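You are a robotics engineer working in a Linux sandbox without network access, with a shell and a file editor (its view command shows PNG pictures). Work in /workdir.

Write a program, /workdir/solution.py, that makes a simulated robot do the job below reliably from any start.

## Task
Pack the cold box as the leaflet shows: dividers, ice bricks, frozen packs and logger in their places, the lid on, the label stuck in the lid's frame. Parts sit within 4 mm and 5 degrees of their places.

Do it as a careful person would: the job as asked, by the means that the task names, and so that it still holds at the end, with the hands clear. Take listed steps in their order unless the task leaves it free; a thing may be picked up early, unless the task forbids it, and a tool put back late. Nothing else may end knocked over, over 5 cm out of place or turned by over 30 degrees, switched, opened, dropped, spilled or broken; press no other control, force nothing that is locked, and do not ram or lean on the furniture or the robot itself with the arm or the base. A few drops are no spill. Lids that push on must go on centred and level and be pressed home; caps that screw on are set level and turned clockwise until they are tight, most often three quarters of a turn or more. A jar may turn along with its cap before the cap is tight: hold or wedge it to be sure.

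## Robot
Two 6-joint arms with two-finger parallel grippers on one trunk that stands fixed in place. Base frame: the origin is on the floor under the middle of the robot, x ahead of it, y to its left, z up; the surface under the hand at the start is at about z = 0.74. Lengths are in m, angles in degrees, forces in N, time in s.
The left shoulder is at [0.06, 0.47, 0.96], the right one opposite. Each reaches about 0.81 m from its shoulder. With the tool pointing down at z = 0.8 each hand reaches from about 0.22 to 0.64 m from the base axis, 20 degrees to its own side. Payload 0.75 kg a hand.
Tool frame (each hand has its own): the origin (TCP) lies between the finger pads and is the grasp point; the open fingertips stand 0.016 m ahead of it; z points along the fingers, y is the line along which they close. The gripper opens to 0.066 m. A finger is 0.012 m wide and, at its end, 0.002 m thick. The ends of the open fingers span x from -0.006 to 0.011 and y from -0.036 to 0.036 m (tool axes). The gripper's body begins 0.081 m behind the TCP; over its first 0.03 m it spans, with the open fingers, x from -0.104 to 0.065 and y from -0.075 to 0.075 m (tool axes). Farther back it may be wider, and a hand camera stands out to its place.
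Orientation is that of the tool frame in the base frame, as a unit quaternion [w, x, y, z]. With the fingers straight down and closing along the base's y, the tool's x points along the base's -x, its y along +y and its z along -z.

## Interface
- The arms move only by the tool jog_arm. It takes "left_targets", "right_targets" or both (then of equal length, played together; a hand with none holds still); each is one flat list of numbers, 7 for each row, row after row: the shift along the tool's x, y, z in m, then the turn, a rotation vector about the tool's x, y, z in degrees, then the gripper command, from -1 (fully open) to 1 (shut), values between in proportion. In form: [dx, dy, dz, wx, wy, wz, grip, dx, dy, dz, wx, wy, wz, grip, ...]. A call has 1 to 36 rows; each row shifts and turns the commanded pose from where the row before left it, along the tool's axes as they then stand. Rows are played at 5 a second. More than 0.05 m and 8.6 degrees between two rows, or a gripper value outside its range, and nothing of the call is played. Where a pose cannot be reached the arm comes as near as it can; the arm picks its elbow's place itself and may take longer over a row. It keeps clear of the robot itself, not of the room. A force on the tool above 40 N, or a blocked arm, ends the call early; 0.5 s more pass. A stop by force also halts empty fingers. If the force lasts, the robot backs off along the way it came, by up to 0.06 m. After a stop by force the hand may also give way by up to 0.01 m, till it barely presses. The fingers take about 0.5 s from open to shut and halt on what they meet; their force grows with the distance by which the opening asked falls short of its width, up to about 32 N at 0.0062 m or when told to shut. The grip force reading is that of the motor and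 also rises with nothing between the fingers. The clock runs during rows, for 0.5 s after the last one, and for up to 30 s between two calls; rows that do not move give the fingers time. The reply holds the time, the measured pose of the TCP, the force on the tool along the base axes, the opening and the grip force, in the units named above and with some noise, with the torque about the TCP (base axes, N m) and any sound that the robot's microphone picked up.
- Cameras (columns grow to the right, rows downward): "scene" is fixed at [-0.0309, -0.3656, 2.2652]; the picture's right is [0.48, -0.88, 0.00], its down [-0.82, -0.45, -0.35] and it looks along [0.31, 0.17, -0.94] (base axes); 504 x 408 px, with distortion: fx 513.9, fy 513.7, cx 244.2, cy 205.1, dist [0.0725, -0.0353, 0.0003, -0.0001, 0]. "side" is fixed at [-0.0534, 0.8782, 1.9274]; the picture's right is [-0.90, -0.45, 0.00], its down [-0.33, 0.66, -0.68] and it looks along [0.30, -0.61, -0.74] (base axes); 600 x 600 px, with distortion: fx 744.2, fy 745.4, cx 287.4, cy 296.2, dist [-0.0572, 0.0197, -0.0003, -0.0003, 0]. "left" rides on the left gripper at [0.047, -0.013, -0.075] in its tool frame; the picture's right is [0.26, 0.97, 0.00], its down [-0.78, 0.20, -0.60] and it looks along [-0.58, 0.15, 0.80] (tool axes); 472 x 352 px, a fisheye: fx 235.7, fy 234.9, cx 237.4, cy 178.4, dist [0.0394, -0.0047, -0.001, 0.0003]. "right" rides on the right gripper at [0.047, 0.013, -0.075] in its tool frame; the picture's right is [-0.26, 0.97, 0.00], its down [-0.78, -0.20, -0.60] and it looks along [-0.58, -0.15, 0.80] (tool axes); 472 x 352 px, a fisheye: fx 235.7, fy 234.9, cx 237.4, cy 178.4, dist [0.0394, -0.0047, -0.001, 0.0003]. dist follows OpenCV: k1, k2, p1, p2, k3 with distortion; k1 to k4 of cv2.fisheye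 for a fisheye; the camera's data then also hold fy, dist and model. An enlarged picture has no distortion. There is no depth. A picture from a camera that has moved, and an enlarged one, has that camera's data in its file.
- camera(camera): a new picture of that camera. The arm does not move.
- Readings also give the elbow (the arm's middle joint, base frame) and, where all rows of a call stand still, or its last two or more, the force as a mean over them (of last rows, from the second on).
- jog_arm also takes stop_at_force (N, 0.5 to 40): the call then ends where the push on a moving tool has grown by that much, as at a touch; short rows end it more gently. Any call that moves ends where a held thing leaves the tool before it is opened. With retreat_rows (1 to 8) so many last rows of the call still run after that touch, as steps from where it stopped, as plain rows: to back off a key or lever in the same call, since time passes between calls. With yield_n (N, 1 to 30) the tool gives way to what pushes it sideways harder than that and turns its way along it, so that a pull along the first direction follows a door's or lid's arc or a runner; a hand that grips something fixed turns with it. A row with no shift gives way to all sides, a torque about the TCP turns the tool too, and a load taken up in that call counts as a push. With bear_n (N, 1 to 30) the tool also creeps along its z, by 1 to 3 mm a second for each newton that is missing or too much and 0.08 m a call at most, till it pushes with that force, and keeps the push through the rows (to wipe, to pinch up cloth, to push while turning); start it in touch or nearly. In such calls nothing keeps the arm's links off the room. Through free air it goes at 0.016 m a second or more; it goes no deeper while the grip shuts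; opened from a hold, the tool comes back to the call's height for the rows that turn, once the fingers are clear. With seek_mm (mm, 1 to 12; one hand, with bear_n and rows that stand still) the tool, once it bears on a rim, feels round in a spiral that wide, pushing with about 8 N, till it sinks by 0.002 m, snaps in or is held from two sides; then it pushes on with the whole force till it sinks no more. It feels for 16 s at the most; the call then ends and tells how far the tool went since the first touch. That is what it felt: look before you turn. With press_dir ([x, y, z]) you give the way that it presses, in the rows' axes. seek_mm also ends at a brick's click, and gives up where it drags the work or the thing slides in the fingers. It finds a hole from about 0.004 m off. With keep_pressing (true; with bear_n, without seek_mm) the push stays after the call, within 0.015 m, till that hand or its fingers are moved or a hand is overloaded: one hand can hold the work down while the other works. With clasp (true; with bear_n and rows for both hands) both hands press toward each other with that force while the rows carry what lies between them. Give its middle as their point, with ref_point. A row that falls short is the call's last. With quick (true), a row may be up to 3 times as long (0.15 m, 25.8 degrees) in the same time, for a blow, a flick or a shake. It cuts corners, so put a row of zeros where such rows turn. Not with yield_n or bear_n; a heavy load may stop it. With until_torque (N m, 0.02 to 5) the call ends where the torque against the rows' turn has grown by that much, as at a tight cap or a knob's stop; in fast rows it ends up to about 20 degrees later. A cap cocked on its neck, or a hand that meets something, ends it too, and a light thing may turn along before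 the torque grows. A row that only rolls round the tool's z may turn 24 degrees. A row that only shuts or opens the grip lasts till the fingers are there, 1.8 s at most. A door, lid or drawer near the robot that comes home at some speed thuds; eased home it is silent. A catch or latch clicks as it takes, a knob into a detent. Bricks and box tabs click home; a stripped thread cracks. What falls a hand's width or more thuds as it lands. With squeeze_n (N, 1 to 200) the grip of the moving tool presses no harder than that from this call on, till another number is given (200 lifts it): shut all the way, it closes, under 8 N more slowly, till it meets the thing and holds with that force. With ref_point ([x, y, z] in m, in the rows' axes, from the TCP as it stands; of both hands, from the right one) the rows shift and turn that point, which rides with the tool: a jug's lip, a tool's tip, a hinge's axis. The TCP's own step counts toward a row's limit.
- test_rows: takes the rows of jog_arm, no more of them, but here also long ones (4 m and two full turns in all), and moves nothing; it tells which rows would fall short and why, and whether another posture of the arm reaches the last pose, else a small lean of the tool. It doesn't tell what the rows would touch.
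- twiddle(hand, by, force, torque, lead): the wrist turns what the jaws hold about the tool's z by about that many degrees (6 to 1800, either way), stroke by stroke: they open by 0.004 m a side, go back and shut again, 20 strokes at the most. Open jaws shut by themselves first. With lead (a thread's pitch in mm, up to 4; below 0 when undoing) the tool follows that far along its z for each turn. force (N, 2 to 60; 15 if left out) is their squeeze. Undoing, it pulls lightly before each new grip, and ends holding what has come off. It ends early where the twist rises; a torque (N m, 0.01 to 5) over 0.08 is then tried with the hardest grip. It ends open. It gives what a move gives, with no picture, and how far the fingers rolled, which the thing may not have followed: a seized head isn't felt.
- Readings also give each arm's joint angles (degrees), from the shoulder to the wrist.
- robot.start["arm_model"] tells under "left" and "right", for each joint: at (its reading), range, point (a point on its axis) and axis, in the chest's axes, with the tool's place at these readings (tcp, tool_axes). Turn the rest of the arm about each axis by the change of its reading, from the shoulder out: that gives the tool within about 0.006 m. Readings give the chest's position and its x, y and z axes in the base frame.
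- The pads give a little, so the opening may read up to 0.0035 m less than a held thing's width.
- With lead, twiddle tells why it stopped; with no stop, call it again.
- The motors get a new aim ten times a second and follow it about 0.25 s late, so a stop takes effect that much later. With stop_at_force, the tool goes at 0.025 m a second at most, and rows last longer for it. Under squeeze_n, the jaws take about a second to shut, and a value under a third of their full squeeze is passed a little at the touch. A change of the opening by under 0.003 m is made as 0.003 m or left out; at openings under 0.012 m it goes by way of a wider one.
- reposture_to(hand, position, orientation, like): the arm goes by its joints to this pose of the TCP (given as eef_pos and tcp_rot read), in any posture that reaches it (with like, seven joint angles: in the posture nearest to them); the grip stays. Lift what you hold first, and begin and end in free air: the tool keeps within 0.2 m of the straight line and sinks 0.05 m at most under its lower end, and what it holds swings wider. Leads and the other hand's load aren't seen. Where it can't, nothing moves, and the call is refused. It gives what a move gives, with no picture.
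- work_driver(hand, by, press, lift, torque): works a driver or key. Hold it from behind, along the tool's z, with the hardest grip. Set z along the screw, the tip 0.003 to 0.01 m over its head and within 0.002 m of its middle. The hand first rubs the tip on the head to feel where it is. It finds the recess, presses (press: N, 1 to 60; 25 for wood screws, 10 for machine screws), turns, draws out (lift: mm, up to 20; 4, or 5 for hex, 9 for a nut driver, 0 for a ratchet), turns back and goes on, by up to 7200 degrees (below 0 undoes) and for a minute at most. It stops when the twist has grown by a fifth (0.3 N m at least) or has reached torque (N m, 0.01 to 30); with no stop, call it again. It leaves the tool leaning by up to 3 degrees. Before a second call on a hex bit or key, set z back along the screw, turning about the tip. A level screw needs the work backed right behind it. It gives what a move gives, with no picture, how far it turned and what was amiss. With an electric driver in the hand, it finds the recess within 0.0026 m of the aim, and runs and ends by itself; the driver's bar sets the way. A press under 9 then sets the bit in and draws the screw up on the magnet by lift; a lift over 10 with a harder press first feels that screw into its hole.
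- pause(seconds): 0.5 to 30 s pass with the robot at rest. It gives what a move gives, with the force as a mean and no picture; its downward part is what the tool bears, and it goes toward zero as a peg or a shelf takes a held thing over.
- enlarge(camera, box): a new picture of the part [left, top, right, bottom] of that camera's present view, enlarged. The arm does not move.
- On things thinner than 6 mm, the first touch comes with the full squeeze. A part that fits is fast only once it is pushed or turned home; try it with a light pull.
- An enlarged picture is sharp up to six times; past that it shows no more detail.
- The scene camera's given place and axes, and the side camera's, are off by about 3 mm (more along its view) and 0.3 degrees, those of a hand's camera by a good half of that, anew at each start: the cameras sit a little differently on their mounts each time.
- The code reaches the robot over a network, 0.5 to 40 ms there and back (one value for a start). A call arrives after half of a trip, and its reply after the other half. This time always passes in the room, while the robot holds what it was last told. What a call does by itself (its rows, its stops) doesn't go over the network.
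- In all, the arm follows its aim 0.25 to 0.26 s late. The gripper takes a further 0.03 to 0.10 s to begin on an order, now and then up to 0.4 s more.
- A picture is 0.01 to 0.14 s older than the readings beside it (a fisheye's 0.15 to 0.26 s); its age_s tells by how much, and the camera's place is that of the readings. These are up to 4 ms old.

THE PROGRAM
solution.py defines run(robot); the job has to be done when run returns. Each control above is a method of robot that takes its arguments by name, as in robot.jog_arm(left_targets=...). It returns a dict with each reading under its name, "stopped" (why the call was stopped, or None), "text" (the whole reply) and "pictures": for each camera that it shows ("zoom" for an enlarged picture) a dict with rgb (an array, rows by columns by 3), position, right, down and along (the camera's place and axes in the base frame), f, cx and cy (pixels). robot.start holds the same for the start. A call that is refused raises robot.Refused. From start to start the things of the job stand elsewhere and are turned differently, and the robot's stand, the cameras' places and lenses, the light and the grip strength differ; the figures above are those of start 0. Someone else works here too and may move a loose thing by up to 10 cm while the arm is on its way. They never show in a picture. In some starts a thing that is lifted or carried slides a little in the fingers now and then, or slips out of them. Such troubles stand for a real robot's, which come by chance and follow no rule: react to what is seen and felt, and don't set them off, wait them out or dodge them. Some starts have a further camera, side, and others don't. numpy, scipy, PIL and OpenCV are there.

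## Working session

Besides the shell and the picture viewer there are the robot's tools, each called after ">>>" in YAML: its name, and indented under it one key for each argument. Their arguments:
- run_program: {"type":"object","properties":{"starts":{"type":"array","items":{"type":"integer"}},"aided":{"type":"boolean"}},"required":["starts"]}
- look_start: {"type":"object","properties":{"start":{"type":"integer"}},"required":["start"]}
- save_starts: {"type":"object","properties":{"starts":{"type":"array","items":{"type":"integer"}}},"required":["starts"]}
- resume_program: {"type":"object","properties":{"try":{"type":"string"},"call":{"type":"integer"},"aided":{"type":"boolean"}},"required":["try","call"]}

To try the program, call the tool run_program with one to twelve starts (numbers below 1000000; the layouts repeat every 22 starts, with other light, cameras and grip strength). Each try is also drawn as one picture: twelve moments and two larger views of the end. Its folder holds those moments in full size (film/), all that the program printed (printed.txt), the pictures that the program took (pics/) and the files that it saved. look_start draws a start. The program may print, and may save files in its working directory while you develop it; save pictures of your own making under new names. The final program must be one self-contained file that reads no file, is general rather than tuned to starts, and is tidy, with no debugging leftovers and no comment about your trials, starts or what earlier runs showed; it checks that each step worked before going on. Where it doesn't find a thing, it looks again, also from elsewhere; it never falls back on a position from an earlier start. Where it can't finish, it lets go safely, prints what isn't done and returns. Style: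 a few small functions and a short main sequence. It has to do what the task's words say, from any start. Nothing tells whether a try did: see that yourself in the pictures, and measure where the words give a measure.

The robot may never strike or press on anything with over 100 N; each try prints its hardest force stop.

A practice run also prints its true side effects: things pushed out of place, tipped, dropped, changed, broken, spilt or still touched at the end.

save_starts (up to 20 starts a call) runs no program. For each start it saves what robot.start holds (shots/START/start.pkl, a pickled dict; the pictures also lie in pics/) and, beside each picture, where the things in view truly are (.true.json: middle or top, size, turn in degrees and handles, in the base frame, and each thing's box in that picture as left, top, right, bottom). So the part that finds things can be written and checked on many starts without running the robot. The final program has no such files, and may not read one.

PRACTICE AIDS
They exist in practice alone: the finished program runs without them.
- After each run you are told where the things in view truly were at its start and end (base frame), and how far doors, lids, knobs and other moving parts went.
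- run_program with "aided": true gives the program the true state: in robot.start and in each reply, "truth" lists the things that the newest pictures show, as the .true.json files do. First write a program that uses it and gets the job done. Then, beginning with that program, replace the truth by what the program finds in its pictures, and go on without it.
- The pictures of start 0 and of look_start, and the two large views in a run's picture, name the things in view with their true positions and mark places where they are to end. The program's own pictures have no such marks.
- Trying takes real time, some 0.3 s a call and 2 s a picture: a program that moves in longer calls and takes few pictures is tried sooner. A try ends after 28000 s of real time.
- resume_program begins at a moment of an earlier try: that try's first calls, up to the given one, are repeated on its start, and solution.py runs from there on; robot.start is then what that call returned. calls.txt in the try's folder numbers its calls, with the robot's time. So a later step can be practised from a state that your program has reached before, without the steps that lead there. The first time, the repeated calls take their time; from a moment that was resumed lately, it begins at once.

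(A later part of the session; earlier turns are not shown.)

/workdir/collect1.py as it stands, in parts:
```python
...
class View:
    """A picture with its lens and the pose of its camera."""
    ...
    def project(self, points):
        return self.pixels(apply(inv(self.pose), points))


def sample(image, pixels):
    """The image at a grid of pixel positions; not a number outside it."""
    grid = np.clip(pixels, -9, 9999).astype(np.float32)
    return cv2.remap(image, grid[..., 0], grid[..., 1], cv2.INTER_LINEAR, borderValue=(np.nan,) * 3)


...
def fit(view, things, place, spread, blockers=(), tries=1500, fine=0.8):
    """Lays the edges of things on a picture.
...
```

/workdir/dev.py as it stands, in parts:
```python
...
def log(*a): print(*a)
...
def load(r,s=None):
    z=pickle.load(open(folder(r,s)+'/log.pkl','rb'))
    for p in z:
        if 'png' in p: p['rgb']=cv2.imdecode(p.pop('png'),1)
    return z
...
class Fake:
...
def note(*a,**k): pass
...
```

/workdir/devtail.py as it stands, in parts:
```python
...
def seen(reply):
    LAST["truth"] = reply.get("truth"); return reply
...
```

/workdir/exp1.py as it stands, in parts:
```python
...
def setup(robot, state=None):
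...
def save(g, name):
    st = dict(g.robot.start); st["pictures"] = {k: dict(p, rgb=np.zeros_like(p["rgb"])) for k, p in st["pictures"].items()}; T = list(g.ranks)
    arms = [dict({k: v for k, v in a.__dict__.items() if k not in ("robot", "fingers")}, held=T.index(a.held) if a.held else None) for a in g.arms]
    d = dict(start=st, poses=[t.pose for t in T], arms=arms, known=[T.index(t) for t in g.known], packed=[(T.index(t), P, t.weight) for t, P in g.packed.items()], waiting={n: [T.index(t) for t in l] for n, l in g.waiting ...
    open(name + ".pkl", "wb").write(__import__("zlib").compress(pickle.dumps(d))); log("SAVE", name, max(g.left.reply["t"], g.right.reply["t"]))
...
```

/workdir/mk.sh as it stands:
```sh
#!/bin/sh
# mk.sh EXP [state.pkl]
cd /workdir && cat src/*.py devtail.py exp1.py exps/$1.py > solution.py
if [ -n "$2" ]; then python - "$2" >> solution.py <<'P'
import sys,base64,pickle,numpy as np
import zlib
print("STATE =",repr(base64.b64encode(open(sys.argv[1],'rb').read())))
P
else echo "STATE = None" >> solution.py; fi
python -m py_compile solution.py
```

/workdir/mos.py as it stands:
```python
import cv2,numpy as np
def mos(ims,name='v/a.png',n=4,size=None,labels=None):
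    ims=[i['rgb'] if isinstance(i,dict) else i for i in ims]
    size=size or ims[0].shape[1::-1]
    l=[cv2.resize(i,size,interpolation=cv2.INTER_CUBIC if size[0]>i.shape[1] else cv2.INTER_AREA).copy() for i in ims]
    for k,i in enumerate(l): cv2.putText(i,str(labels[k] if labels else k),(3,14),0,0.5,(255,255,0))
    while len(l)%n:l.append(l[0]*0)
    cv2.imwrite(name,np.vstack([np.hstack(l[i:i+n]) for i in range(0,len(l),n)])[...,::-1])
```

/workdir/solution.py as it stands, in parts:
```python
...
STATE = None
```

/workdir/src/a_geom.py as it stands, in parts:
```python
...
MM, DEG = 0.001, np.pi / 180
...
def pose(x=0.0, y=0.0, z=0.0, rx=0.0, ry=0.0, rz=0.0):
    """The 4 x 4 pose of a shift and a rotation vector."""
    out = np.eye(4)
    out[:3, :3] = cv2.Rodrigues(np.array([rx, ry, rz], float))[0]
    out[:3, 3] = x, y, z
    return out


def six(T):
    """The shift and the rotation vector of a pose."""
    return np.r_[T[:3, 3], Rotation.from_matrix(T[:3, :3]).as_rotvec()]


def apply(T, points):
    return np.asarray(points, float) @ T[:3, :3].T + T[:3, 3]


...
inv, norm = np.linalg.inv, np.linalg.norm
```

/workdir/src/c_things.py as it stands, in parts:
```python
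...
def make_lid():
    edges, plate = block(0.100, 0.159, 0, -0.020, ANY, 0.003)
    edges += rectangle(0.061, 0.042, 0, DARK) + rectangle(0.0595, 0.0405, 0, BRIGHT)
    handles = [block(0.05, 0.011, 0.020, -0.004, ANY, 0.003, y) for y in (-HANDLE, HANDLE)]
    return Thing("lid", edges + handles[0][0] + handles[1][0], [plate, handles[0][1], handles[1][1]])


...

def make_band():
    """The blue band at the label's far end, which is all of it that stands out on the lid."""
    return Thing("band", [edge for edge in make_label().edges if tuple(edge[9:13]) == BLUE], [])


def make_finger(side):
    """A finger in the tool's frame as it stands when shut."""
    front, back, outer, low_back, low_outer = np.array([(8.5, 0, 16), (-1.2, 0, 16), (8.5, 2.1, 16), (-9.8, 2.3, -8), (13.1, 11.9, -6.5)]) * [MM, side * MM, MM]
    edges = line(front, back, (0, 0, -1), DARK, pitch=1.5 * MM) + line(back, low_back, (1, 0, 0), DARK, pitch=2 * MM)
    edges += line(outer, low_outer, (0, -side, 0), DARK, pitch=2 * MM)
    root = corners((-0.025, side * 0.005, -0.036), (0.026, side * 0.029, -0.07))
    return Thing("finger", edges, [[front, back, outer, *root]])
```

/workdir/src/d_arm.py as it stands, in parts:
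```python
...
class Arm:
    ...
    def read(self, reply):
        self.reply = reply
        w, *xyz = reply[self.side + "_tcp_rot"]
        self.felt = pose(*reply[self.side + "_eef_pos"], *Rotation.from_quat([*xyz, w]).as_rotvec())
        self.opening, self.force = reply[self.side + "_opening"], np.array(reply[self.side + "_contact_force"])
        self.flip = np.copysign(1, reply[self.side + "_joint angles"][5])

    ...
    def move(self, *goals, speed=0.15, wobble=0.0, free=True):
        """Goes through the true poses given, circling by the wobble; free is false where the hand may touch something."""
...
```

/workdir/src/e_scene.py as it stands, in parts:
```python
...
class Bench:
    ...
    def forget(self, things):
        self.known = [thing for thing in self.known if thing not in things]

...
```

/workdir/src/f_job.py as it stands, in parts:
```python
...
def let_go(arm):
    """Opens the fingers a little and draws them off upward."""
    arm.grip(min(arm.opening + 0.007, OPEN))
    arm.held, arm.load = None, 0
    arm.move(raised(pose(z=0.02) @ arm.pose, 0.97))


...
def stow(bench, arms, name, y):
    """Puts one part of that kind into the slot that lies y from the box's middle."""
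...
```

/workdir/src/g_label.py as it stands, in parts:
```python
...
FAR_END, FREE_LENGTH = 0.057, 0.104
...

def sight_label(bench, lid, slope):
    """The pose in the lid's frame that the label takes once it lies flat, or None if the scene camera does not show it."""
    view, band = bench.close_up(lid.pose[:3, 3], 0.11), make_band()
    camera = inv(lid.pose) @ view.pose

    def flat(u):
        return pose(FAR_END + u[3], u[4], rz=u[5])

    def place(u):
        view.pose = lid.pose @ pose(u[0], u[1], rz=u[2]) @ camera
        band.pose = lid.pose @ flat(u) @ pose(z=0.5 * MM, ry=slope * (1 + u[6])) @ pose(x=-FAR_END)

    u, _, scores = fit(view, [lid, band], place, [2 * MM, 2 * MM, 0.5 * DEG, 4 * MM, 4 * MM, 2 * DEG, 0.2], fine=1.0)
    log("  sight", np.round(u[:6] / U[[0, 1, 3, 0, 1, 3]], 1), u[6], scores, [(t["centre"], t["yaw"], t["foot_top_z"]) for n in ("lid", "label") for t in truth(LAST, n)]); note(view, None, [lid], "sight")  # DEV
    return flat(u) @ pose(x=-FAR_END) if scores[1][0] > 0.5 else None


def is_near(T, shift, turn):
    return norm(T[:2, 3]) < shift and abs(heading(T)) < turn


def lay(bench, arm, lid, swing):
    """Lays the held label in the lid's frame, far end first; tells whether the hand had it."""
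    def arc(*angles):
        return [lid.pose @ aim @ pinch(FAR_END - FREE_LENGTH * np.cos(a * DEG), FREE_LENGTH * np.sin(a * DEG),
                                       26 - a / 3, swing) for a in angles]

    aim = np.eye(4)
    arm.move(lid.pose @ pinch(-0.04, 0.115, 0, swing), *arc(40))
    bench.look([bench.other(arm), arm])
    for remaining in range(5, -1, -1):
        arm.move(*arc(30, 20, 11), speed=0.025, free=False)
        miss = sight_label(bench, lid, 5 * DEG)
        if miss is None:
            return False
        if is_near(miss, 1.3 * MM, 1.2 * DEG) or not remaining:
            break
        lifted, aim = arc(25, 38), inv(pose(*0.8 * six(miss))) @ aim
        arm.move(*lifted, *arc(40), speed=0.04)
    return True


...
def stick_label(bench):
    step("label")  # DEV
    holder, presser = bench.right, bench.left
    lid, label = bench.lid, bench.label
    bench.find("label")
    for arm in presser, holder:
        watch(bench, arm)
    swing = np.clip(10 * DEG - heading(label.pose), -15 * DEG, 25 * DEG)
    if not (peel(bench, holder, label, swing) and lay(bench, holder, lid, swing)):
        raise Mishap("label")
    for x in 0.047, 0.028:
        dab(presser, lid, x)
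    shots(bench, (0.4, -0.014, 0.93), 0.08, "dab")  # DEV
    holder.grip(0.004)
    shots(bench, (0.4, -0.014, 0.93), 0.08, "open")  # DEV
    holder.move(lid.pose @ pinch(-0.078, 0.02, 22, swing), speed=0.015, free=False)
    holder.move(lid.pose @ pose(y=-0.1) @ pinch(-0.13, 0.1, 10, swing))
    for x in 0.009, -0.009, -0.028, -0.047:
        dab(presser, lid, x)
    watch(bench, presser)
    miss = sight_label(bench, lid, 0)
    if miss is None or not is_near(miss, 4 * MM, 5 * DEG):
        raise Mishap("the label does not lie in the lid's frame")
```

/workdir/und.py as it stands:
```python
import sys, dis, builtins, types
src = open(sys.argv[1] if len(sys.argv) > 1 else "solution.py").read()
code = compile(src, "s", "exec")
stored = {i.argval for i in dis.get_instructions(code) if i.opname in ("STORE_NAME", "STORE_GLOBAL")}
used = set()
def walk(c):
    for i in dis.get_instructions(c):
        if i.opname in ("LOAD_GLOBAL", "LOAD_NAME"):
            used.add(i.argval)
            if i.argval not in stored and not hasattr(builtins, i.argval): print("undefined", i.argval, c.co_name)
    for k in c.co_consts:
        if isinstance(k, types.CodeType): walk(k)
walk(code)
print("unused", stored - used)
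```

View /workdir/v/a.png

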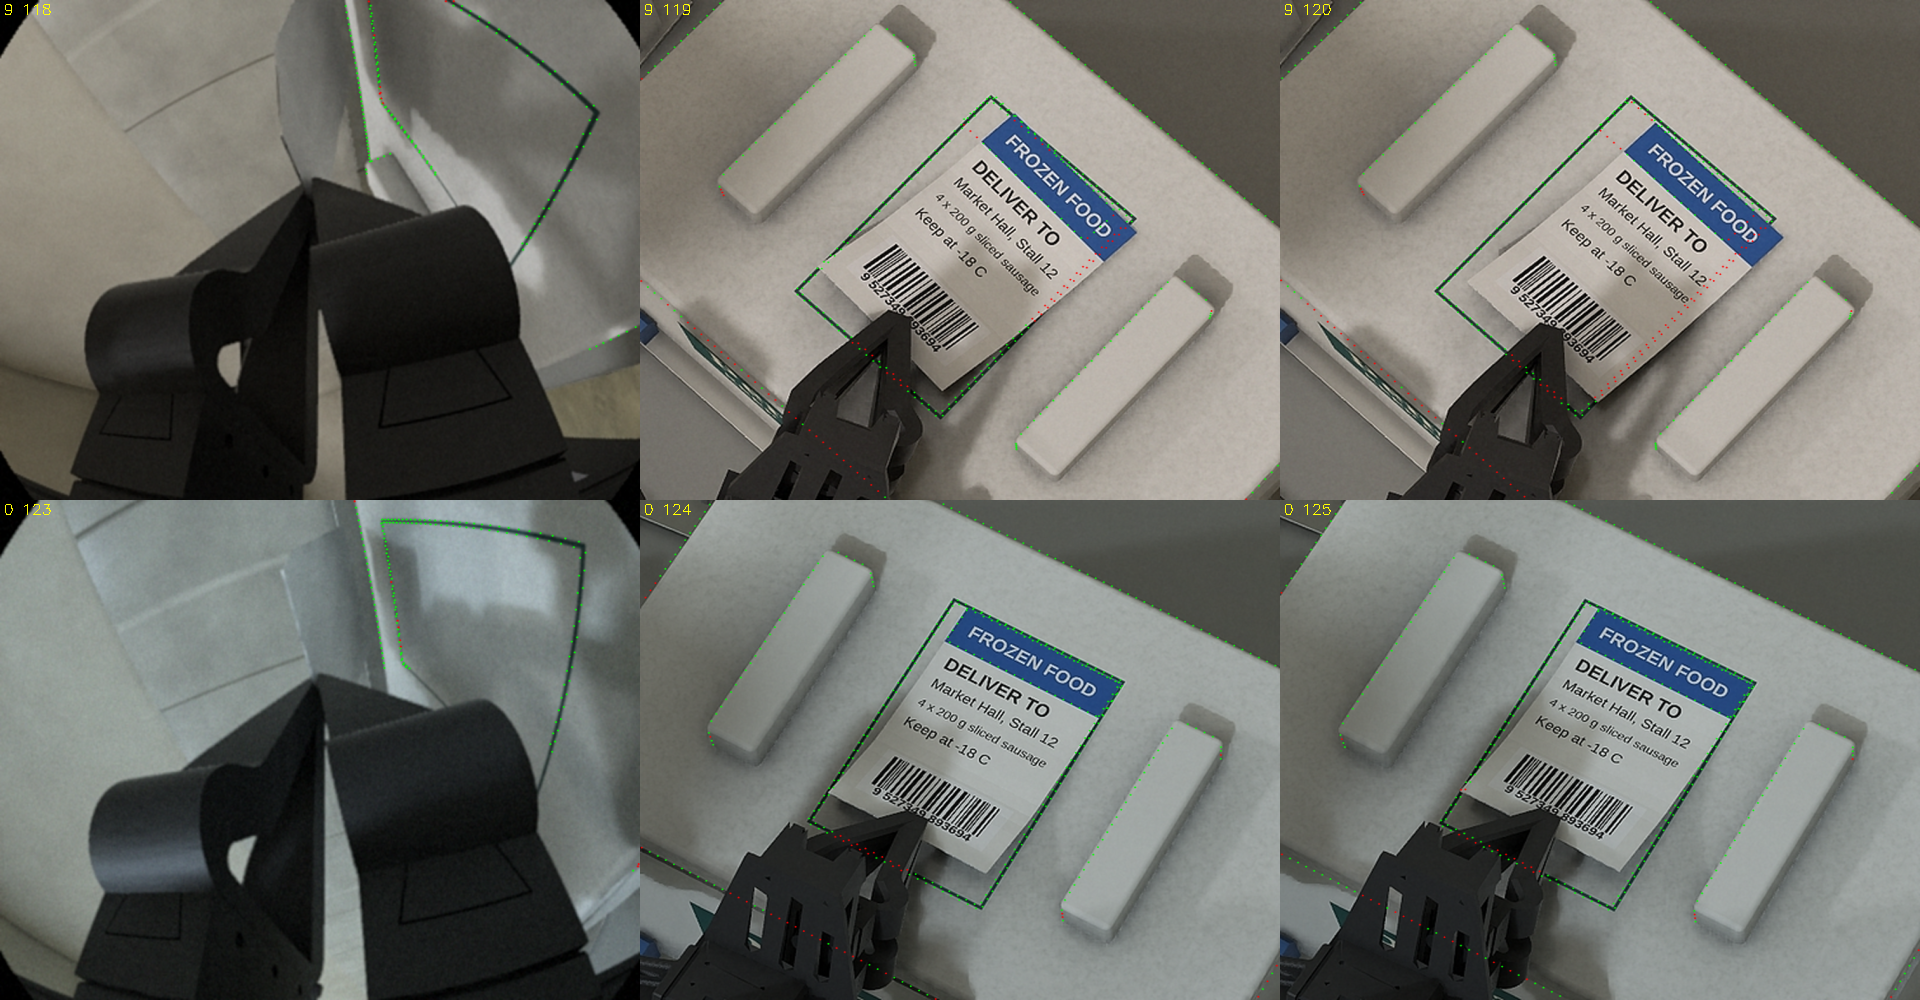

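```bash
cd /workdir && python - <<'E'
from dev import *
for s,idx in ((9,[116,118,119,120]),(0,[121,123,124]),(3,[116,118,119,120])):
    z=load(22,s)
    for i in idx:
        print(s,i,[ (t['centre'],t['size'],t['yaw'],t['tilt'],t['foot_top_z']) for t in z[i]['truth'] if 'label' in t['name']])
P=np.array([Fake(n).start['pictures']['scene']['position'] for n in range(40)]); print(P.min(0),P.max(0))
E
ls exps; cat exps/lab4.py 2>/dev/null | head -30
```

```text
9 116 [([0.554, -0.413, 0.815], [0.076, 0.114, 0.0], -125.0, 0, [0.814, 0.816])]
9 118 [([0.429, -0.02, 0.962], [0.076, 0.114, 0.0], -94.0, 28, [0.938, 0.987])]
9 119 [([0.414, -0.02, 0.937], [0.076, 0.114, 0.0], -94.0, 11, [0.925, 0.948])]
9 120 [([0.413, -0.026, 0.938], [0.076, 0.114, 0.0], -92.0, 13, [0.925, 0.951])]
0 121 [([0.566, -0.388, 0.815], [0.076, 0.114, 0.0], -84.0, 0, [0.814, 0.816])]
0 123 [([0.433, -0.02, 0.965], [0.076, 0.114, 0.0], -90.0, 28, [0.941, 0.989])]
0 124 [([0.416, -0.018, 0.936], [0.076, 0.114, 0.0], -91.0, 7, [0.925, 0.946])]
3 116 [([0.563, -0.373, 0.815], [0.076, 0.114, 0.0], -89.0, 0, [0.814, 0.816])]
3 118 [([0.429, -0.018, 0.966], [0.076, 0.114, 0.0], -91.0, 28, [0.942, 0.99])]
3 119 [([0.412, -0.019, 0.937], [0.076, 0.114, 0.0], -91.0, 11, [0.925, 0.949])]
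3 120 [([0.413, -0.016, 0.938], [0.076, 0.114, 0.0], -91.0, 12, [0.925, 0.95])]
[-0.063 -0.412  1.909] [0.62  0.176 2.348]
all1.py
collect1.py
collect2.py
ins1.py
ins2.py
ins3.py
lab1.py
lab2.py
lab3.py
lab4.py
lid1.py
pack1.py
sing.py
def main(robot):
    g = setup(robot, STATE)
    g.packed[g.things[1]] = pose(z=0.020)
    stick_label(g)
```

```bash
cd /workdir && python - <<'E'
import re
s=open('src/g_label.py').read()
a=s.index('def sight_label'); b=s.index('def is_near')
s=s[:a]+'''def blue_patch(view, lid):
    """The pose in the lid's frame of the middle of the largest blue patch over the lid."""
    ticks = np.arange(-0.09, 0.09, 0.5 * MM)
    plane = np.stack([*np.meshgrid(ticks, ticks), np.zeros((len(ticks),) * 2)], -1)
    blue = np.nan_to_num(sample(view.log, view.project(apply(lid.pose, plane))) @ (0, -1, 1))
    mask = cv2.morphologyEx(np.uint8(blue > np.median(blue) + 0.22), cv2.MORPH_OPEN, None)
    outlines = cv2.findContours(mask, cv2.RETR_EXTERNAL, cv2.CHAIN_APPROX_SIMPLE)[0] or [np.zeros((1, 2), np.int32)]
    middle, _, turn = cv2.minAreaRect(max(outlines, key=cv2.contourArea))
    return pose(*ticks[0] + np.multiply(middle, 0.5 * MM), rz=((turn + 45) % 90 - 45) * DEG)


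def sight_label(bench, lid, slope):
    """The pose in the lid's frame that the label takes once it lies flat, or None if the scene camera does not show it."""
    view, band = bench.close_up(lid.pose[:3, 3], 0.11), make_band()
    camera = inv(lid.pose) @ view.pose

    def place_camera(u):
        view.pose = lid.pose @ pose(u[0], u[1], rz=u[2]) @ camera

    def place_band(u):
        band.pose = lid.pose @ edge @ pose(u[0], u[1], 0.5 * MM, rz=u[2]) @ pose(ry=slope * (1 + u[3])) @ pose(x=-FAR_END)

    s0 = fit(view, [lid], place_camera, [3 * MM, 3 * MM, 0.5 * DEG], fine=1.0)
    edge = blue_patch(view, lid) @ pose(x=0.0096)
    u, _, scores = fit(view, [band], place_band, [MM, MM, DEG, 0.4], tries=1, fine=1.0)
    log("  sight", np.round(six(edge @ pose(u[0], u[1], rz=u[2]) @ pose(x=-FAR_END)) / U, 1)[[0, 1, 5]], np.round(u / [MM, MM, DEG, 1], 1), round(s0[2][0][0], 2), round(scores[0][0], 2), [(t["centre"], t["yaw"], t["tilt"], t["foot_top_z"][0]) for n in ("lid", "label") for t in truth(LAST, n)]); note(view, None, [lid], "sight")  # DEV
    return edge @ pose(u[0], u[1], rz=u[2]) @ pose(x=-FAR_END) if scores[0][0] > 0.7 else None


'''+s[b:]
a=s.index('    for remaining in range(5'); b=s.index('def dab')
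s=s[:a]+'''    for _ in range(4):
        arm.move(*arc(34), speed=0.04)
        for angle in 25, 21, 17:
            arm.move(*arc(angle), speed=0.02)
            miss = sight_label(bench, lid, 0.8 * angle * DEG)
            if miss is None:
                return False
            aim = inv(pose(*0.7 * six(miss))) @ aim
        if is_near(miss, 1.5 * MM, 1.5 * DEG):
            break
    arm.move(*arc(11), speed=0.02)
    sight_label(bench, lid, 5 * DEG)
    return True


'''+s[b:]
s=re.sub(r'    shots\(.*\n','',s)
open('src/g_label.py','w').write(s)
E
cat > exps/lab5.py <<'E'
def main(robot):
    g = setup(robot, STATE)
    try:
        for k in range(3):
            try:
                if g.waiting["lid"]: stow(g, g.arms, "lid", 0); save(g, "lid0")
                break
            except Mishap as e:
                log("EVENT", e)
                for x in g.arms: let_go(x)
                g.forget(g.waiting["lid"])
        stick_label(g)
    except Mishap as e: print("FAILED", e)
E
cat > t13.py <<'E'
from dev import *
LAST={}
def truth(d,n): return [t for t in d.get("truth") or [] if n in t["name"]]
import dev; dev.LAST=LAST; dev.truth=truth
class B:
    def close_up(s,*a): return View(s.p)
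for s in (9,0,3):
    z=load(22,s)
    for p in z:
        if p['tag']=='sight':
            b=B(); b.p=p; lid=make_lid(); lid.pose=p['things'][0][1]; LAST['truth']=p['truth']
            sight_label(b,lid,5*DEG)
E
python t13.py
```

```text
  sight [ 2.2 -5.3 -4.1] [-0.3 -0.3  0.  -0.2] 0.79 1.0 [([0.41, -0.015, 0.92], -90.0, 0, 0.895), ([0.414, -0.02, 0.937], -94.0, 11, 0.925)]
  sight [  0.8 -11.3  -1.4] [-0.3 -0.3 -0.   0.1] 0.73 1.0 [([0.41, -0.015, 0.92], -90.0, 0, 0.895), ([0.413, -0.026, 0.938], -92.0, 13, 0.925)]
  sight [ -0.3 -14.8  -0.2] [-0.4 -0.3 -0.2  0. ] 0.75 1.0 [([0.41, -0.015, 0.92], -90.0, 0, 0.895), ([0.412, -0.029, 0.938], -91.0, 13, 0.925)]
  sight [ -0.7 -18.6  -0.2] [-0.3 -0.3 -0.2 -0.1] 0.74 1.0 [([0.41, -0.015, 0.92], -90.0, 0, 0.895), ([0.411, -0.033, 0.937], -91.0, 12, 0.925)]
  sight [ -0.3 -21.    0. ] [-0.4 -0.3  0.   0. ] 0.76 1.0 [([0.41, -0.015, 0.92], -90.0, 0, 0.895), ([0.412, -0.035, 0.938], -90.0, 13, 0.925)]
  sight [  0.4 -24.2   0.1] [-0.2 -0.3  0.1  0. ] 0.78 1.0 [([0.41, -0.015, 0.92], -90.0, 0, 0.895), ([0.412, -0.039, 0.938], -90.0, 13, 0.925)]
  sight [ -0.3 -25.9  -0.4] [-0.3 -0.2  0.1 -0.2] 0.88 1.0 [([0.413, -0.017, 0.92], -90.0, 0, 0.895), ([0.413, -0.042, 0.925], -91.0, 0, 0.925)]
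  sight [ 3.1 -3.5 -0.4] [-0.  -0.4 -0.4 -0.5] 0.88 1.0 [([0.412, -0.015, 0.92], -90.0, 0, 0.895), ([0.416, -0.018, 0.936], -91.0, 7, 0.925)]
  sight [ 3.2 -3.4 -0.5] [-0.  -0.4  0.  -0.6] 0.91 1.0 [([0.41, -0.013, 0.921], -90.0, 0, 0.895), ([0.414, -0.016, 0.938], -90.0, 12, 0.926)]
  sight [ 3.1 -3.2 -0.7] [-0.1 -0.5 -0.1 -0.6] 0.9 1.0 [([0.408, -0.011, 0.923], -89.0, 1, 0.896), ([0.413, -0.014, 0.94], -90.0, 10, 0.928)]
  sight [ 3.4 -3.3 -0.3] [ 0.1 -0.4 -0.3 -0.8] 0.77 1.0 [([0.407, -0.008, 0.926], -89.0, 1, 0.896), ([0.411, -0.011, 0.942], -89.0, 8, 0.931)]
  sight [ 2.5 -2.6 -0.5] [-0.  -0.3 -0.1 -0.8] 0.62 0.98 [([0.405, -0.009, 0.929], -89.0, 2, 0.897), ([0.409, -0.012, 0.944], -89.0, 1, 0.936)]
  sight [ 3.2 -3.8  1.1] [-0.5 -0.4  0.  -0.2] 0.56 1.0 [([0.381, -0.009, 0.928], -88.0, 0, 0.903), ([0.405, -0.012, 0.942], -88.0, 2, 0.933)]
  sight [-23.6  -4.3   1.2] [-0.5 -0.2 -0.  -0. ] 0.57 1.0 [([0.357, -0.015, 0.926], -88.0, 4, 0.895), ([0.38, -0.017, 0.93], -89.0, 4, 0.926)]
  sight [-0.6 -4.2 -0.7] [-0.3 -0.3 -0.  -0.2] 0.86 1.0 [([0.411, -0.015, 0.92], -90.0, 0, 0.895), ([0.412, -0.019, 0.937], -91.0, 11, 0.925)]
  sight [-0.5 -1.3 -0.5] [-0.4 -0.3  0.  -0.1] 0.87 1.0 [([0.411, -0.015, 0.92], -90.0, 0, 0.895), ([0.413, -0.016, 0.938], -91.0, 12, 0.925)]
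  sight [-0.4  0.2 -0. ] [-0.5 -0.4 -0.  -0.1] 0.83 1.0 [([0.411, -0.015, 0.92], -90.0, 0, 0.895), ([0.413, -0.014, 0.937], -90.0, 12, 0.925)]
  sight [-0.9  0.3 -0.4] [-0.4 -0.3  0.2 -0.3] 0.97 1.0 [([0.413, -0.017, 0.92], -90.0, 0, 0.895), ([0.412, -0.016, 0.925], -90.0, 0, 0.925)]
```

```bash
cd /workdir && python - <<'E'
import re
s=open('src/g_label.py').read()
a=s.index('def blue_patch'); b=s.index('def is_near')
s=s[:a]+'''def sight_label(bench, lid):
    """The label's pose in the lid's frame, as told by the blue band at its far end; None if that is not seen."""
    view = bench.close_up(lid.pose[:3, 3], 0.11)
    camera = inv(lid.pose) @ view.pose

    def place(u):
        view.pose = lid.pose @ pose(u[0], u[1], rz=u[2]) @ camera

    s0 = fit(view, [lid], place, [3 * MM, 3 * MM, 0.5 * DEG], fine=1.0)
    ticks = np.arange(-0.09, 0.09, 0.5 * MM)
    plane = np.stack([*np.meshgrid(ticks, ticks), np.full((len(ticks),) * 2, MM)], -1)
    blue = np.nan_to_num(sample(view.log, view.project(apply(lid.pose, plane))) @ (0, -1, 1))
    mask = cv2.morphologyEx(np.uint8(blue > np.median(blue) + 0.22), cv2.MORPH_OPEN, None)
    note(view, None, [lid], "sight")  # DEV
    for outline in cv2.findContours(mask, cv2.RETR_EXTERNAL, cv2.CHAIN_APPROX_SIMPLE)[0]:
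        middle, size, turn = cv2.minAreaRect(np.float32(ticks[outline]))
        if np.allclose(sorted(size), (0.019, 0.076), atol=0.008):
            log("  sight", np.round(six(pose(*middle, rz=((turn + 45) % 90 - 45) * DEG) @ pose(x=min(size) / 2 - FAR_END)) / U, 1)[[0, 1, 5]], np.round(np.array(size) / MM, 1), round(s0[2][0][0], 2), [(t["centre"], t["yaw"], t["tilt"], t["foot_top_z"][0]) for n in ("lid", "label") for t in truth(LAST, n)])  # DEV
            return pose(*middle, rz=((turn + 45) % 90 - 45) * DEG) @ pose(x=min(size) / 2 - FAR_END)
    return None


'''+s[b:]
s=s.replace("sight_label(bench, lid, 0.8 * angle * DEG)","sight_label(bench, lid)").replace("sight_label(bench, lid, 5 * DEG)","sight_label(bench, lid)").replace("sight_label(bench, lid, 0)","sight_label(bench, lid)")
open('src/g_label.py','w').write(s)
s=open('src/c_things.py').read()
a=s.index('def make_band'); b=s.index('def make_finger')
open('src/c_things.py','w').write(s[:a]+s[b:])
E
sed -i 's/sight_label(b,lid,5\*DEG)/sight_label(b,lid)/' t13.py; python t13.py | cut -c1-60; ./mk.sh lab5; python und.py
```

```text
  sight [ 2.5 -5.3 -4. ] [76.  19.6] 0.79 [([0.41, -0.015, 0
  sight [  0.8 -11.3  -1.4] [76.  19.1] 0.73 [([0.41, -0.015
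  sight [ -0.5 -15.    0. ] [76. 19.] 0.75 [([0.41, -0.015, 
  sight [ -0.5 -18.8   0. ] [19.  75.5] 0.74 [([0.41, -0.015
  sight [ -0.5 -21.    0. ] [76.  18.5] 0.76 [([0.41, -0.015
  sight [  0.5 -24.    0. ] [76. 19.] 0.78 [([0.41, -0.015, 
  sight [ -0.2 -25.9  -0.4] [75.6 19.4] 0.88 [([0.413, -0.01
  sight [ 2.8 -3.1 -0.5] [76.  19.2] 0.88 [([0.412, -0.015, 
  sight [ 3.  -3.1 -0.5] [76.1 19.3] 0.91 [([0.41, -0.013, 0
  sight [ 3.  -3.1 -0.5] [76.1 19.4] 0.9 [([0.408, -0.011, 0
  sight [ 3.  -3.2  0. ] [76.5 19.5] 0.77 [([0.407, -0.008, 
  sight [ 2.5 -3.   0. ] [77.  19.5] 0.62 [([0.405, -0.009, 
  sight [ 3.3 -3.8  1.1] [19.2 76.2] 0.56 [([0.381, -0.009, 
  sight [-23.6  -4.2   1.1] [18.9 75.9] 0.57 [([0.357, -0.01
  sight [-0.5 -4.2 -0.8] [76.  19.3] 0.86 [([0.411, -0.015, 
  sight [-0.5 -1.5  0. ] [19. 76.] 0.87 [([0.411, -0.015, 0.
  sight [-0.5  0.   0. ] [76. 19.] 0.83 [([0.411, -0.015, 0.
  sight [-0.7  0.3 -0.4] [76.1 19.4] 0.97 [([0.413, -0.017, 
unused {'time', 'shots', 'hpic', 'run'}
```

>>> run_program:
  starts: [0,9,11,12,13,14]
  aided: true

```text
start 0: the program ran to its end; ended at 83 s after 46 calls; force stops 1, the hardest at 41 N; side effects: cb divider is still touched; picture: runs/023_start0/film.png
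truly, at the start (base frame, m): card divider middle [0.36, -0.284, 0.799], turned -84.0 degrees; card divider middle [0.364, -0.324, 0.799], turned -84.0 degrees; card divider middle [0.368, -0.364, 0.799], turned -84.0 degrees; card divider middle [0.373, -0.403, 0.799], turned -84.0 degrees; card divider middle [0.377, -0.443, 0.799], turned -84.0 degrees; card divider middle [0.381, -0.483, 0.799], turned -84.0 degrees; ice brick middle [0.571, 0.321, 0.805], turned -86.0 degrees; ice brick middle [0.575, 0.263, 0.805], turned -86.0 degrees; ice brick middle [0.579, 0.205, 0.805], turned -86.0 degrees; frozen portion pack middle [0.345, 0.434, 0.808], turned -69.0 degrees; frozen portion pack middle [0.364, 0.373, 0.808], turned -69.0 degrees; frozen portion pack middle [0.383, 0.311, 0.808], turned -69.0 degrees; frozen portion pack middle [0.402, 0.25, 0.808], turned -69.0 degrees; temperature logger middle [0.597, -0.278, 0.782], turned -83.0 degrees; cold box lid middle [0.655, -0.019, 0.765], turned -86.0 degrees; shipping label middle [0.566, -0.388, 0.815], turned -84.0 degrees
truly, at the end (base frame, m): card divider middle [0.36, -0.284, 0.799], turned -84.0 degrees; card divider middle [0.364, -0.324, 0.799], turned -84.0 degrees; card divider middle [0.368, -0.364, 0.799], turned -84.0 degrees; card divider middle [0.373, -0.403, 0.799], turned -84.0 degrees; card divider middle [0.377, -0.443, 0.799], turned -84.0 degrees; card divider middle [0.381, -0.483, 0.799], turned -84.0 degrees; ice brick middle [0.571, 0.321, 0.805], turned -86.0 degrees; ice brick middle [0.575, 0.263, 0.805], turned -86.0 degrees; ice brick middle [0.579, 0.205, 0.805], turned -86.0 degrees; frozen portion pack middle [0.345, 0.434, 0.808], turned -69.0 degrees; frozen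 portion pack middle [0.364, 0.373, 0.808], turned -69.0 degrees; frozen portion pack middle [0.383, 0.311, 0.808], turned -69.0 degrees; frozen portion pack middle [0.402, 0.25, 0.808], turned -69.0 degrees; temperature logger middle [0.597, -0.278, 0.782], turned -83.0 degrees; cold box lid middle [0.41, -0.017, 0.92], turned -90.0 degrees; shipping label middle [0.566, -0.388, 0.815], turned -84.0 degrees
FAILED the right arm was stopped

start 9: the program ran to its end; ended at 83 s after 46 calls; force stops 1, the hardest at 52 N; side effects: cb divider is still touched; picture: runs/023_start9/film.png
truly, at the start (base frame, m): card divider middle [0.364, -0.231, 0.799], turned -94.0 degrees; card divider middle [0.361, -0.27, 0.799], turned -94.0 degrees; card divider middle [0.358, -0.31, 0.799], turned -94.0 degrees; card divider middle [0.355, -0.35, 0.799], turned -94.0 degrees; card divider middle [0.353, -0.39, 0.799], turned -94.0 degrees; card divider middle [0.35, -0.43, 0.799], turned -94.0 degrees; ice brick middle [0.608, 0.327, 0.805], turned -105.0 degrees; ice brick middle [0.593, 0.271, 0.805], turned -105.0 degrees; ice brick middle [0.579, 0.214, 0.805], turned -105.0 degrees; frozen portion pack middle [0.354, 0.426, 0.808], turned -80.0 degrees; frozen portion pack middle [0.362, 0.362, 0.808], turned -80.0 degrees; frozen portion pack middle [0.369, 0.299, 0.808], turned -80.0 degrees; frozen portion pack middle [0.376, 0.235, 0.808], turned -80.0 degrees; temperature logger middle [0.544, -0.303, 0.782], turned -92.0 degrees; cold box lid middle [0.651, -0.015, 0.765], turned -90.0 degrees; shipping label middle [0.554, -0.413, 0.815], turned -125.0 degrees
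truly, at the end (base frame, m): card divider middle [0.365, -0.23, 0.799], turned -94.0 degrees; card divider middle [0.362, -0.27, 0.799], turned -94.0 degrees; card divider middle [0.359, -0.31, 0.799], turned -94.0 degrees; card divider middle [0.357, -0.348, 0.799], turned -94.0 degrees; card divider middle [0.354, -0.39, 0.799], turned -94.0 degrees; card divider middle [0.351, -0.43, 0.799], turned -94.0 degrees; ice brick middle [0.608, 0.327, 0.805], turned -105.0 degrees; ice brick middle [0.593, 0.271, 0.805], turned -105.0 degrees; ice brick middle [0.579, 0.214, 0.805], turned -105.0 degrees; frozen portion pack middle [0.354, 0.426, 0.808], turned -80.0 degrees; frozen portion pack middle [0.362, 0.362, 0.808], turned -80.0 degrees; frozen portion pack middle [0.369, 0.299, 0.808], turned -80.0 degrees; frozen portion pack middle [0.376, 0.235, 0.808], turned -80.0 degrees; temperature logger middle [0.544, -0.303, 0.782], turned -92.0 degrees; cold box lid middle [0.411, -0.017, 0.92], turned -90.0 degrees; shipping label middle [0.554, -0.413, 0.815], turned -125.0 degrees
FAILED the right arm was stopped

start 11: the program crashed; ended at 76 s after 45 calls; force stops 0; side effects: none; picture: runs/023_start11/film.png
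truly, at the start (base frame, m): card divider middle [0.433, -0.269, 0.799], turned -104.0 degrees; card divider middle [0.423, -0.307, 0.799], turned -104.0 degrees; card divider middle [0.414, -0.346, 0.799], turned -104.0 degrees; card divider middle [0.404, -0.385, 0.799], turned -104.0 degrees; card divider middle [0.394, -0.424, 0.799], turned -104.0 degrees; card divider middle [0.384, -0.463, 0.799], turned -104.0 degrees; ice brick middle [0.6, 0.351, 0.805], turned -85.0 degrees; ice brick middle [0.606, 0.293, 0.805], turned -85.0 degrees; ice brick middle [0.611, 0.235, 0.805], turned -85.0 degrees; frozen portion pack middle [0.394, 0.444, 0.808], turned -98.0 degrees; frozen portion pack middle [0.381, 0.381, 0.808], turned -98.0 degrees; frozen portion pack middle [0.368, 0.319, 0.808], turned -98.0 degrees; frozen portion pack middle [0.354, 0.256, 0.808], turned -98.0 degrees; temperature logger middle [0.572, -0.238, 0.782], turned -81.0 degrees; cold box lid middle [0.658, 0.025, 0.765], turned -90.0 degrees; shipping label middle [0.584, -0.407, 0.815], turned -76.0 degrees
truly, at the end (base frame, m): card divider middle [0.433, -0.269, 0.799], turned -104.0 degrees; card divider middle [0.423, -0.307, 0.799], turned -104.0 degrees; card divider middle [0.414, -0.346, 0.799], turned -104.0 degrees; card divider middle [0.404, -0.385, 0.799], turned -104.0 degrees; card divider middle [0.394, -0.424, 0.799], turned -104.0 degrees; card divider middle [0.384, -0.463, 0.799], turned -104.0 degrees; ice brick middle [0.6, 0.351, 0.805], turned -85.0 degrees; ice brick middle [0.606, 0.293, 0.805], turned -85.0 degrees; ice brick middle [0.611, 0.235, 0.805], turned -85.0 degrees; frozen portion pack middle [0.394, 0.444, 0.808], turned -98.0 degrees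; frozen portion pack middle [0.381, 0.381, 0.808], turned -98.0 degrees; frozen portion pack middle [0.368, 0.319, 0.808], turned -98.0 degrees; frozen portion pack middle [0.354, 0.256, 0.808], turned -98.0 degrees; temperature logger middle [0.572, -0.238, 0.782], turned -81.0 degrees; cold box lid middle [0.411, -0.013, 0.92], turned -90.0 degrees; shipping label middle [0.584, -0.407, 0.815], turned -76.0 degrees
Traceback (most recent call last):
  File "solution.py", line 1055, in run
    try: main(robot)
         ~~~~^^^^^^^
  File "solution.py", line 1096, in main
    stick_label(g)
    ~~~~~~~~~~~^^^
  File "solution.py", line 1004, in stick_label
    if not (peel(bench, holder, label, swing) and lay(bench, holder, lid, swing)):
            ~~~~^^^^^^^^^^^^^^^^^^^^^^^^^^^^^
  File "solution.py", line 923, in peel
    arm.reposture(above, like=[15, 10, 0, 120, 0, -45, -90])
    ~~~~~~~~~~~~~^^^^^^^^^^^^^^^^^^^^^^^^^^^^^^^^^^^^^^^^^^^
  File "solution.py", line 571, in reposture
    self.read(self.robot.reposture_to(hand=self.side, position=self.aim[:3, 3].tolist(), orientation=turn.tolist(), like=like))
              ~~~~~~~~~~~~~~~~~~~~~~~^^^^^^^^^^^^^^^^^^^^^^^^^^^^^^^^^^^^^^^^^^^^^^^^^^^^^^^^^^^^^^^^^^^^^^^^^^^^^^^^^^^^^^^^^
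Refused: it found no way there; nothing moved

start 12: the program ran to its end; ended at 82 s after 46 calls; force stops 1, the hardest at 40 N; side effects: cb divider is still touched; picture: runs/023_start12/film.png
truly, at the start (base frame, m): card divider middle [0.374, -0.281, 0.799], turned -88.0 degrees; card divider middle [0.376, -0.321, 0.799], turned -88.0 degrees; card divider middle [0.377, -0.361, 0.799], turned -88.0 degrees; card divider middle [0.379, -0.401, 0.799], turned -88.0 degrees; card divider middle [0.381, -0.441, 0.799], turned -88.0 degrees; card divider middle [0.383, -0.481, 0.799], turned -88.0 degrees; ice brick middle [0.629, 0.315, 0.805], turned -104.0 degrees; ice brick middle [0.616, 0.258, 0.805], turned -104.0 degrees; ice brick middle [0.602, 0.202, 0.805], turned -104.0 degrees; frozen portion pack middle [0.379, 0.403, 0.808], turned -96.0 degrees; frozen portion pack middle [0.368, 0.34, 0.808], turned -96.0 degrees; frozen portion pack middle [0.358, 0.277, 0.808], turned -96.0 degrees; frozen portion pack middle [0.347, 0.214, 0.808], turned -96.0 degrees; temperature logger middle [0.516, -0.309, 0.782], turned -85.0 degrees; cold box lid middle [0.651, -0.015, 0.765], turned -90.0 degrees; shipping label middle [0.56, -0.428, 0.815], turned -89.0 degrees
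truly, at the end (base frame, m): card divider middle [0.374, -0.281, 0.799], turned -88.0 degrees; card divider middle [0.376, -0.321, 0.799], turned -88.0 degrees; card divider middle [0.378, -0.361, 0.799], turned -88.0 degrees; card divider middle [0.379, -0.401, 0.799], turned -88.0 degrees; card divider middle [0.382, -0.44, 0.799], turned -88.0 degrees; card divider middle [0.383, -0.481, 0.799], turned -88.0 degrees; ice brick middle [0.629, 0.315, 0.805], turned -104.0 degrees; ice brick middle [0.616, 0.258, 0.805], turned -104.0 degrees; ice brick middle [0.602, 0.202, 0.805], turned -104.0 degrees; frozen portion pack middle [0.379, 0.403, 0.808], turned -96.0 degrees; frozen portion pack middle [0.368, 0.34, 0.808], turned -96.0 degrees; frozen portion pack middle [0.358, 0.277, 0.808], turned -96.0 degrees; frozen portion pack middle [0.347, 0.214, 0.808], turned -96.0 degrees; temperature logger middle [0.516, -0.309, 0.782], turned -85.0 degrees; cold box lid middle [0.41, -0.017, 0.92], turned -90.0 degrees; shipping label middle [0.56, -0.428, 0.815], turned -89.0 degrees
FAILED the right arm was stopped

start 13: the program ran to its end; ended at 120 s after 60 calls; force stops 1, the hardest at 43 N; side effects: cb divider is still touched; cb divider is still touched; picture: runs/023_start13/film.png
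truly, at the start (base frame, m): card divider middle [0.44, -0.244, 0.799], turned -105.0 degrees; card divider middle [0.43, -0.283, 0.799], turned -105.0 degrees; card divider middle [0.419, -0.322, 0.799], turned -105.0 degrees; card divider middle [0.409, -0.36, 0.799], turned -105.0 degrees; card divider middle [0.399, -0.399, 0.799], turned -105.0 degrees; card divider middle [0.388, -0.438, 0.799], turned -105.0 degrees; ice brick middle [0.602, 0.365, 0.805], turned -104.0 degrees; ice brick middle [0.588, 0.309, 0.805], turned -104.0 degrees; ice brick middle [0.574, 0.253, 0.805], turned -104.0 degrees; frozen portion pack middle [0.377, 0.401, 0.808], turned -87.0 degrees; frozen portion pack middle [0.377, 0.337, 0.808], turned -87.0 degrees; frozen portion pack middle [0.377, 0.273, 0.808], turned -87.0 degrees; frozen portion pack middle [0.376, 0.209, 0.808], turned -87.0 degrees; temperature logger middle [0.571, -0.231, 0.782], turned -78.0 degrees; cold box lid middle [0.656, 0.02, 0.765], turned -91.0 degrees; shipping label middle [0.611, -0.358, 0.815], turned -81.0 degrees
truly, at the end (base frame, m): card divider middle [0.446, -0.243, 0.799], turned -103.0 degrees; card divider middle [0.437, -0.282, 0.799], turned -103.0 degrees; card divider middle [0.428, -0.321, 0.799], turned -103.0 degrees; card divider middle [0.419, -0.358, 0.799], turned -103.0 degrees; card divider middle [0.409, -0.401, 0.799], turned -103.0 degrees; card divider middle [0.4, -0.438, 0.799], turned -103.0 degrees; ice brick middle [0.602, 0.365, 0.805], turned -104.0 degrees; ice brick middle [0.588, 0.309, 0.805], turned -104.0 degrees; ice brick middle [0.574, 0.253, 0.805], turned -104.0 degrees; frozen portion pack middle [0.377, 0.401, 0.808], turned -87.0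 degrees; frozen portion pack middle [0.377, 0.337, 0.808], turned -87.0 degrees; frozen portion pack middle [0.377, 0.273, 0.808], turned -87.0 degrees; frozen portion pack middle [0.376, 0.209, 0.808], turned -87.0 degrees; temperature logger middle [0.571, -0.231, 0.782], turned -78.0 degrees; cold box lid middle [0.412, -0.017, 0.92], turned -90.0 degrees; shipping label middle [0.611, -0.358, 0.815], turned -81.0 degrees
FAILED the right arm was stopped

start 14: the program ran to its end; ended at 83 s after 48 calls; force stops 1, the hardest at 46 N; side effects: cb divider is still touched; picture: runs/023_start14/film.png
truly, at the start (base frame, m): card divider middle [0.362, -0.24, 0.799], turned -87.0 degrees; card divider middle [0.364, -0.28, 0.799], turned -87.0 degrees; card divider middle [0.366, -0.32, 0.799], turned -87.0 degrees; card divider middle [0.368, -0.36, 0.799], turned -87.0 degrees; card divider middle [0.37, -0.4, 0.799], turned -87.0 degrees; card divider middle [0.372, -0.44, 0.799], turned -87.0 degrees; ice brick middle [0.69, 0.315, 0.805], turned -129.0 degrees; ice brick middle [0.654, 0.269, 0.805], turned -129.0 degrees; ice brick middle [0.618, 0.224, 0.805], turned -129.0 degrees; frozen portion pack middle [0.408, 0.407, 0.808], turned -82.0 degrees; frozen portion pack middle [0.413, 0.343, 0.808], turned -82.0 degrees; frozen portion pack middle [0.418, 0.279, 0.808], turned -82.0 degrees; frozen portion pack middle [0.423, 0.216, 0.808], turned -82.0 degrees; temperature logger middle [0.538, -0.288, 0.782], turned -108.0 degrees; cold box lid middle [0.651, -0.015, 0.765], turned -90.0 degrees; shipping label middle [0.561, -0.426, 0.815], turned -71.0 degrees
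truly, at the end (base frame, m): card divider middle [0.363, -0.24, 0.799], turned -87.0 degrees; card divider middle [0.365, -0.28, 0.799], turned -87.0 degrees; card divider middle [0.367, -0.32, 0.799], turned -87.0 degrees; card divider middle [0.369, -0.36, 0.799], turned -87.0 degrees; card divider middle [0.371, -0.4, 0.799], turned -87.0 degrees; card divider middle [0.379, -0.438, 0.805], turned -87.0 degrees; ice brick middle [0.69, 0.315, 0.805], turned -129.0 degrees; ice brick middle [0.654, 0.269, 0.805], turned -129.0 degrees; ice brick middle [0.618, 0.224, 0.805], turned -129.0 degrees; frozen portion pack middle [0.408, 0.407, 0.808], turned -82.0 degrees; frozen portion pack middle [0.413, 0.343, 0.808], turned -82.0 degrees; frozen portion pack middle [0.418, 0.279, 0.808], turned -82.0 degrees; frozen portion pack middle [0.423, 0.216, 0.808], turned -82.0 degrees; temperature logger middle [0.538, -0.288, 0.782], turned -108.0 degrees; cold box lid middle [0.412, -0.014, 0.92], turned -90.0 degrees; shipping label middle [0.561, -0.426, 0.815], turned -71.0 degrees
FAILED the right arm was stopped
```

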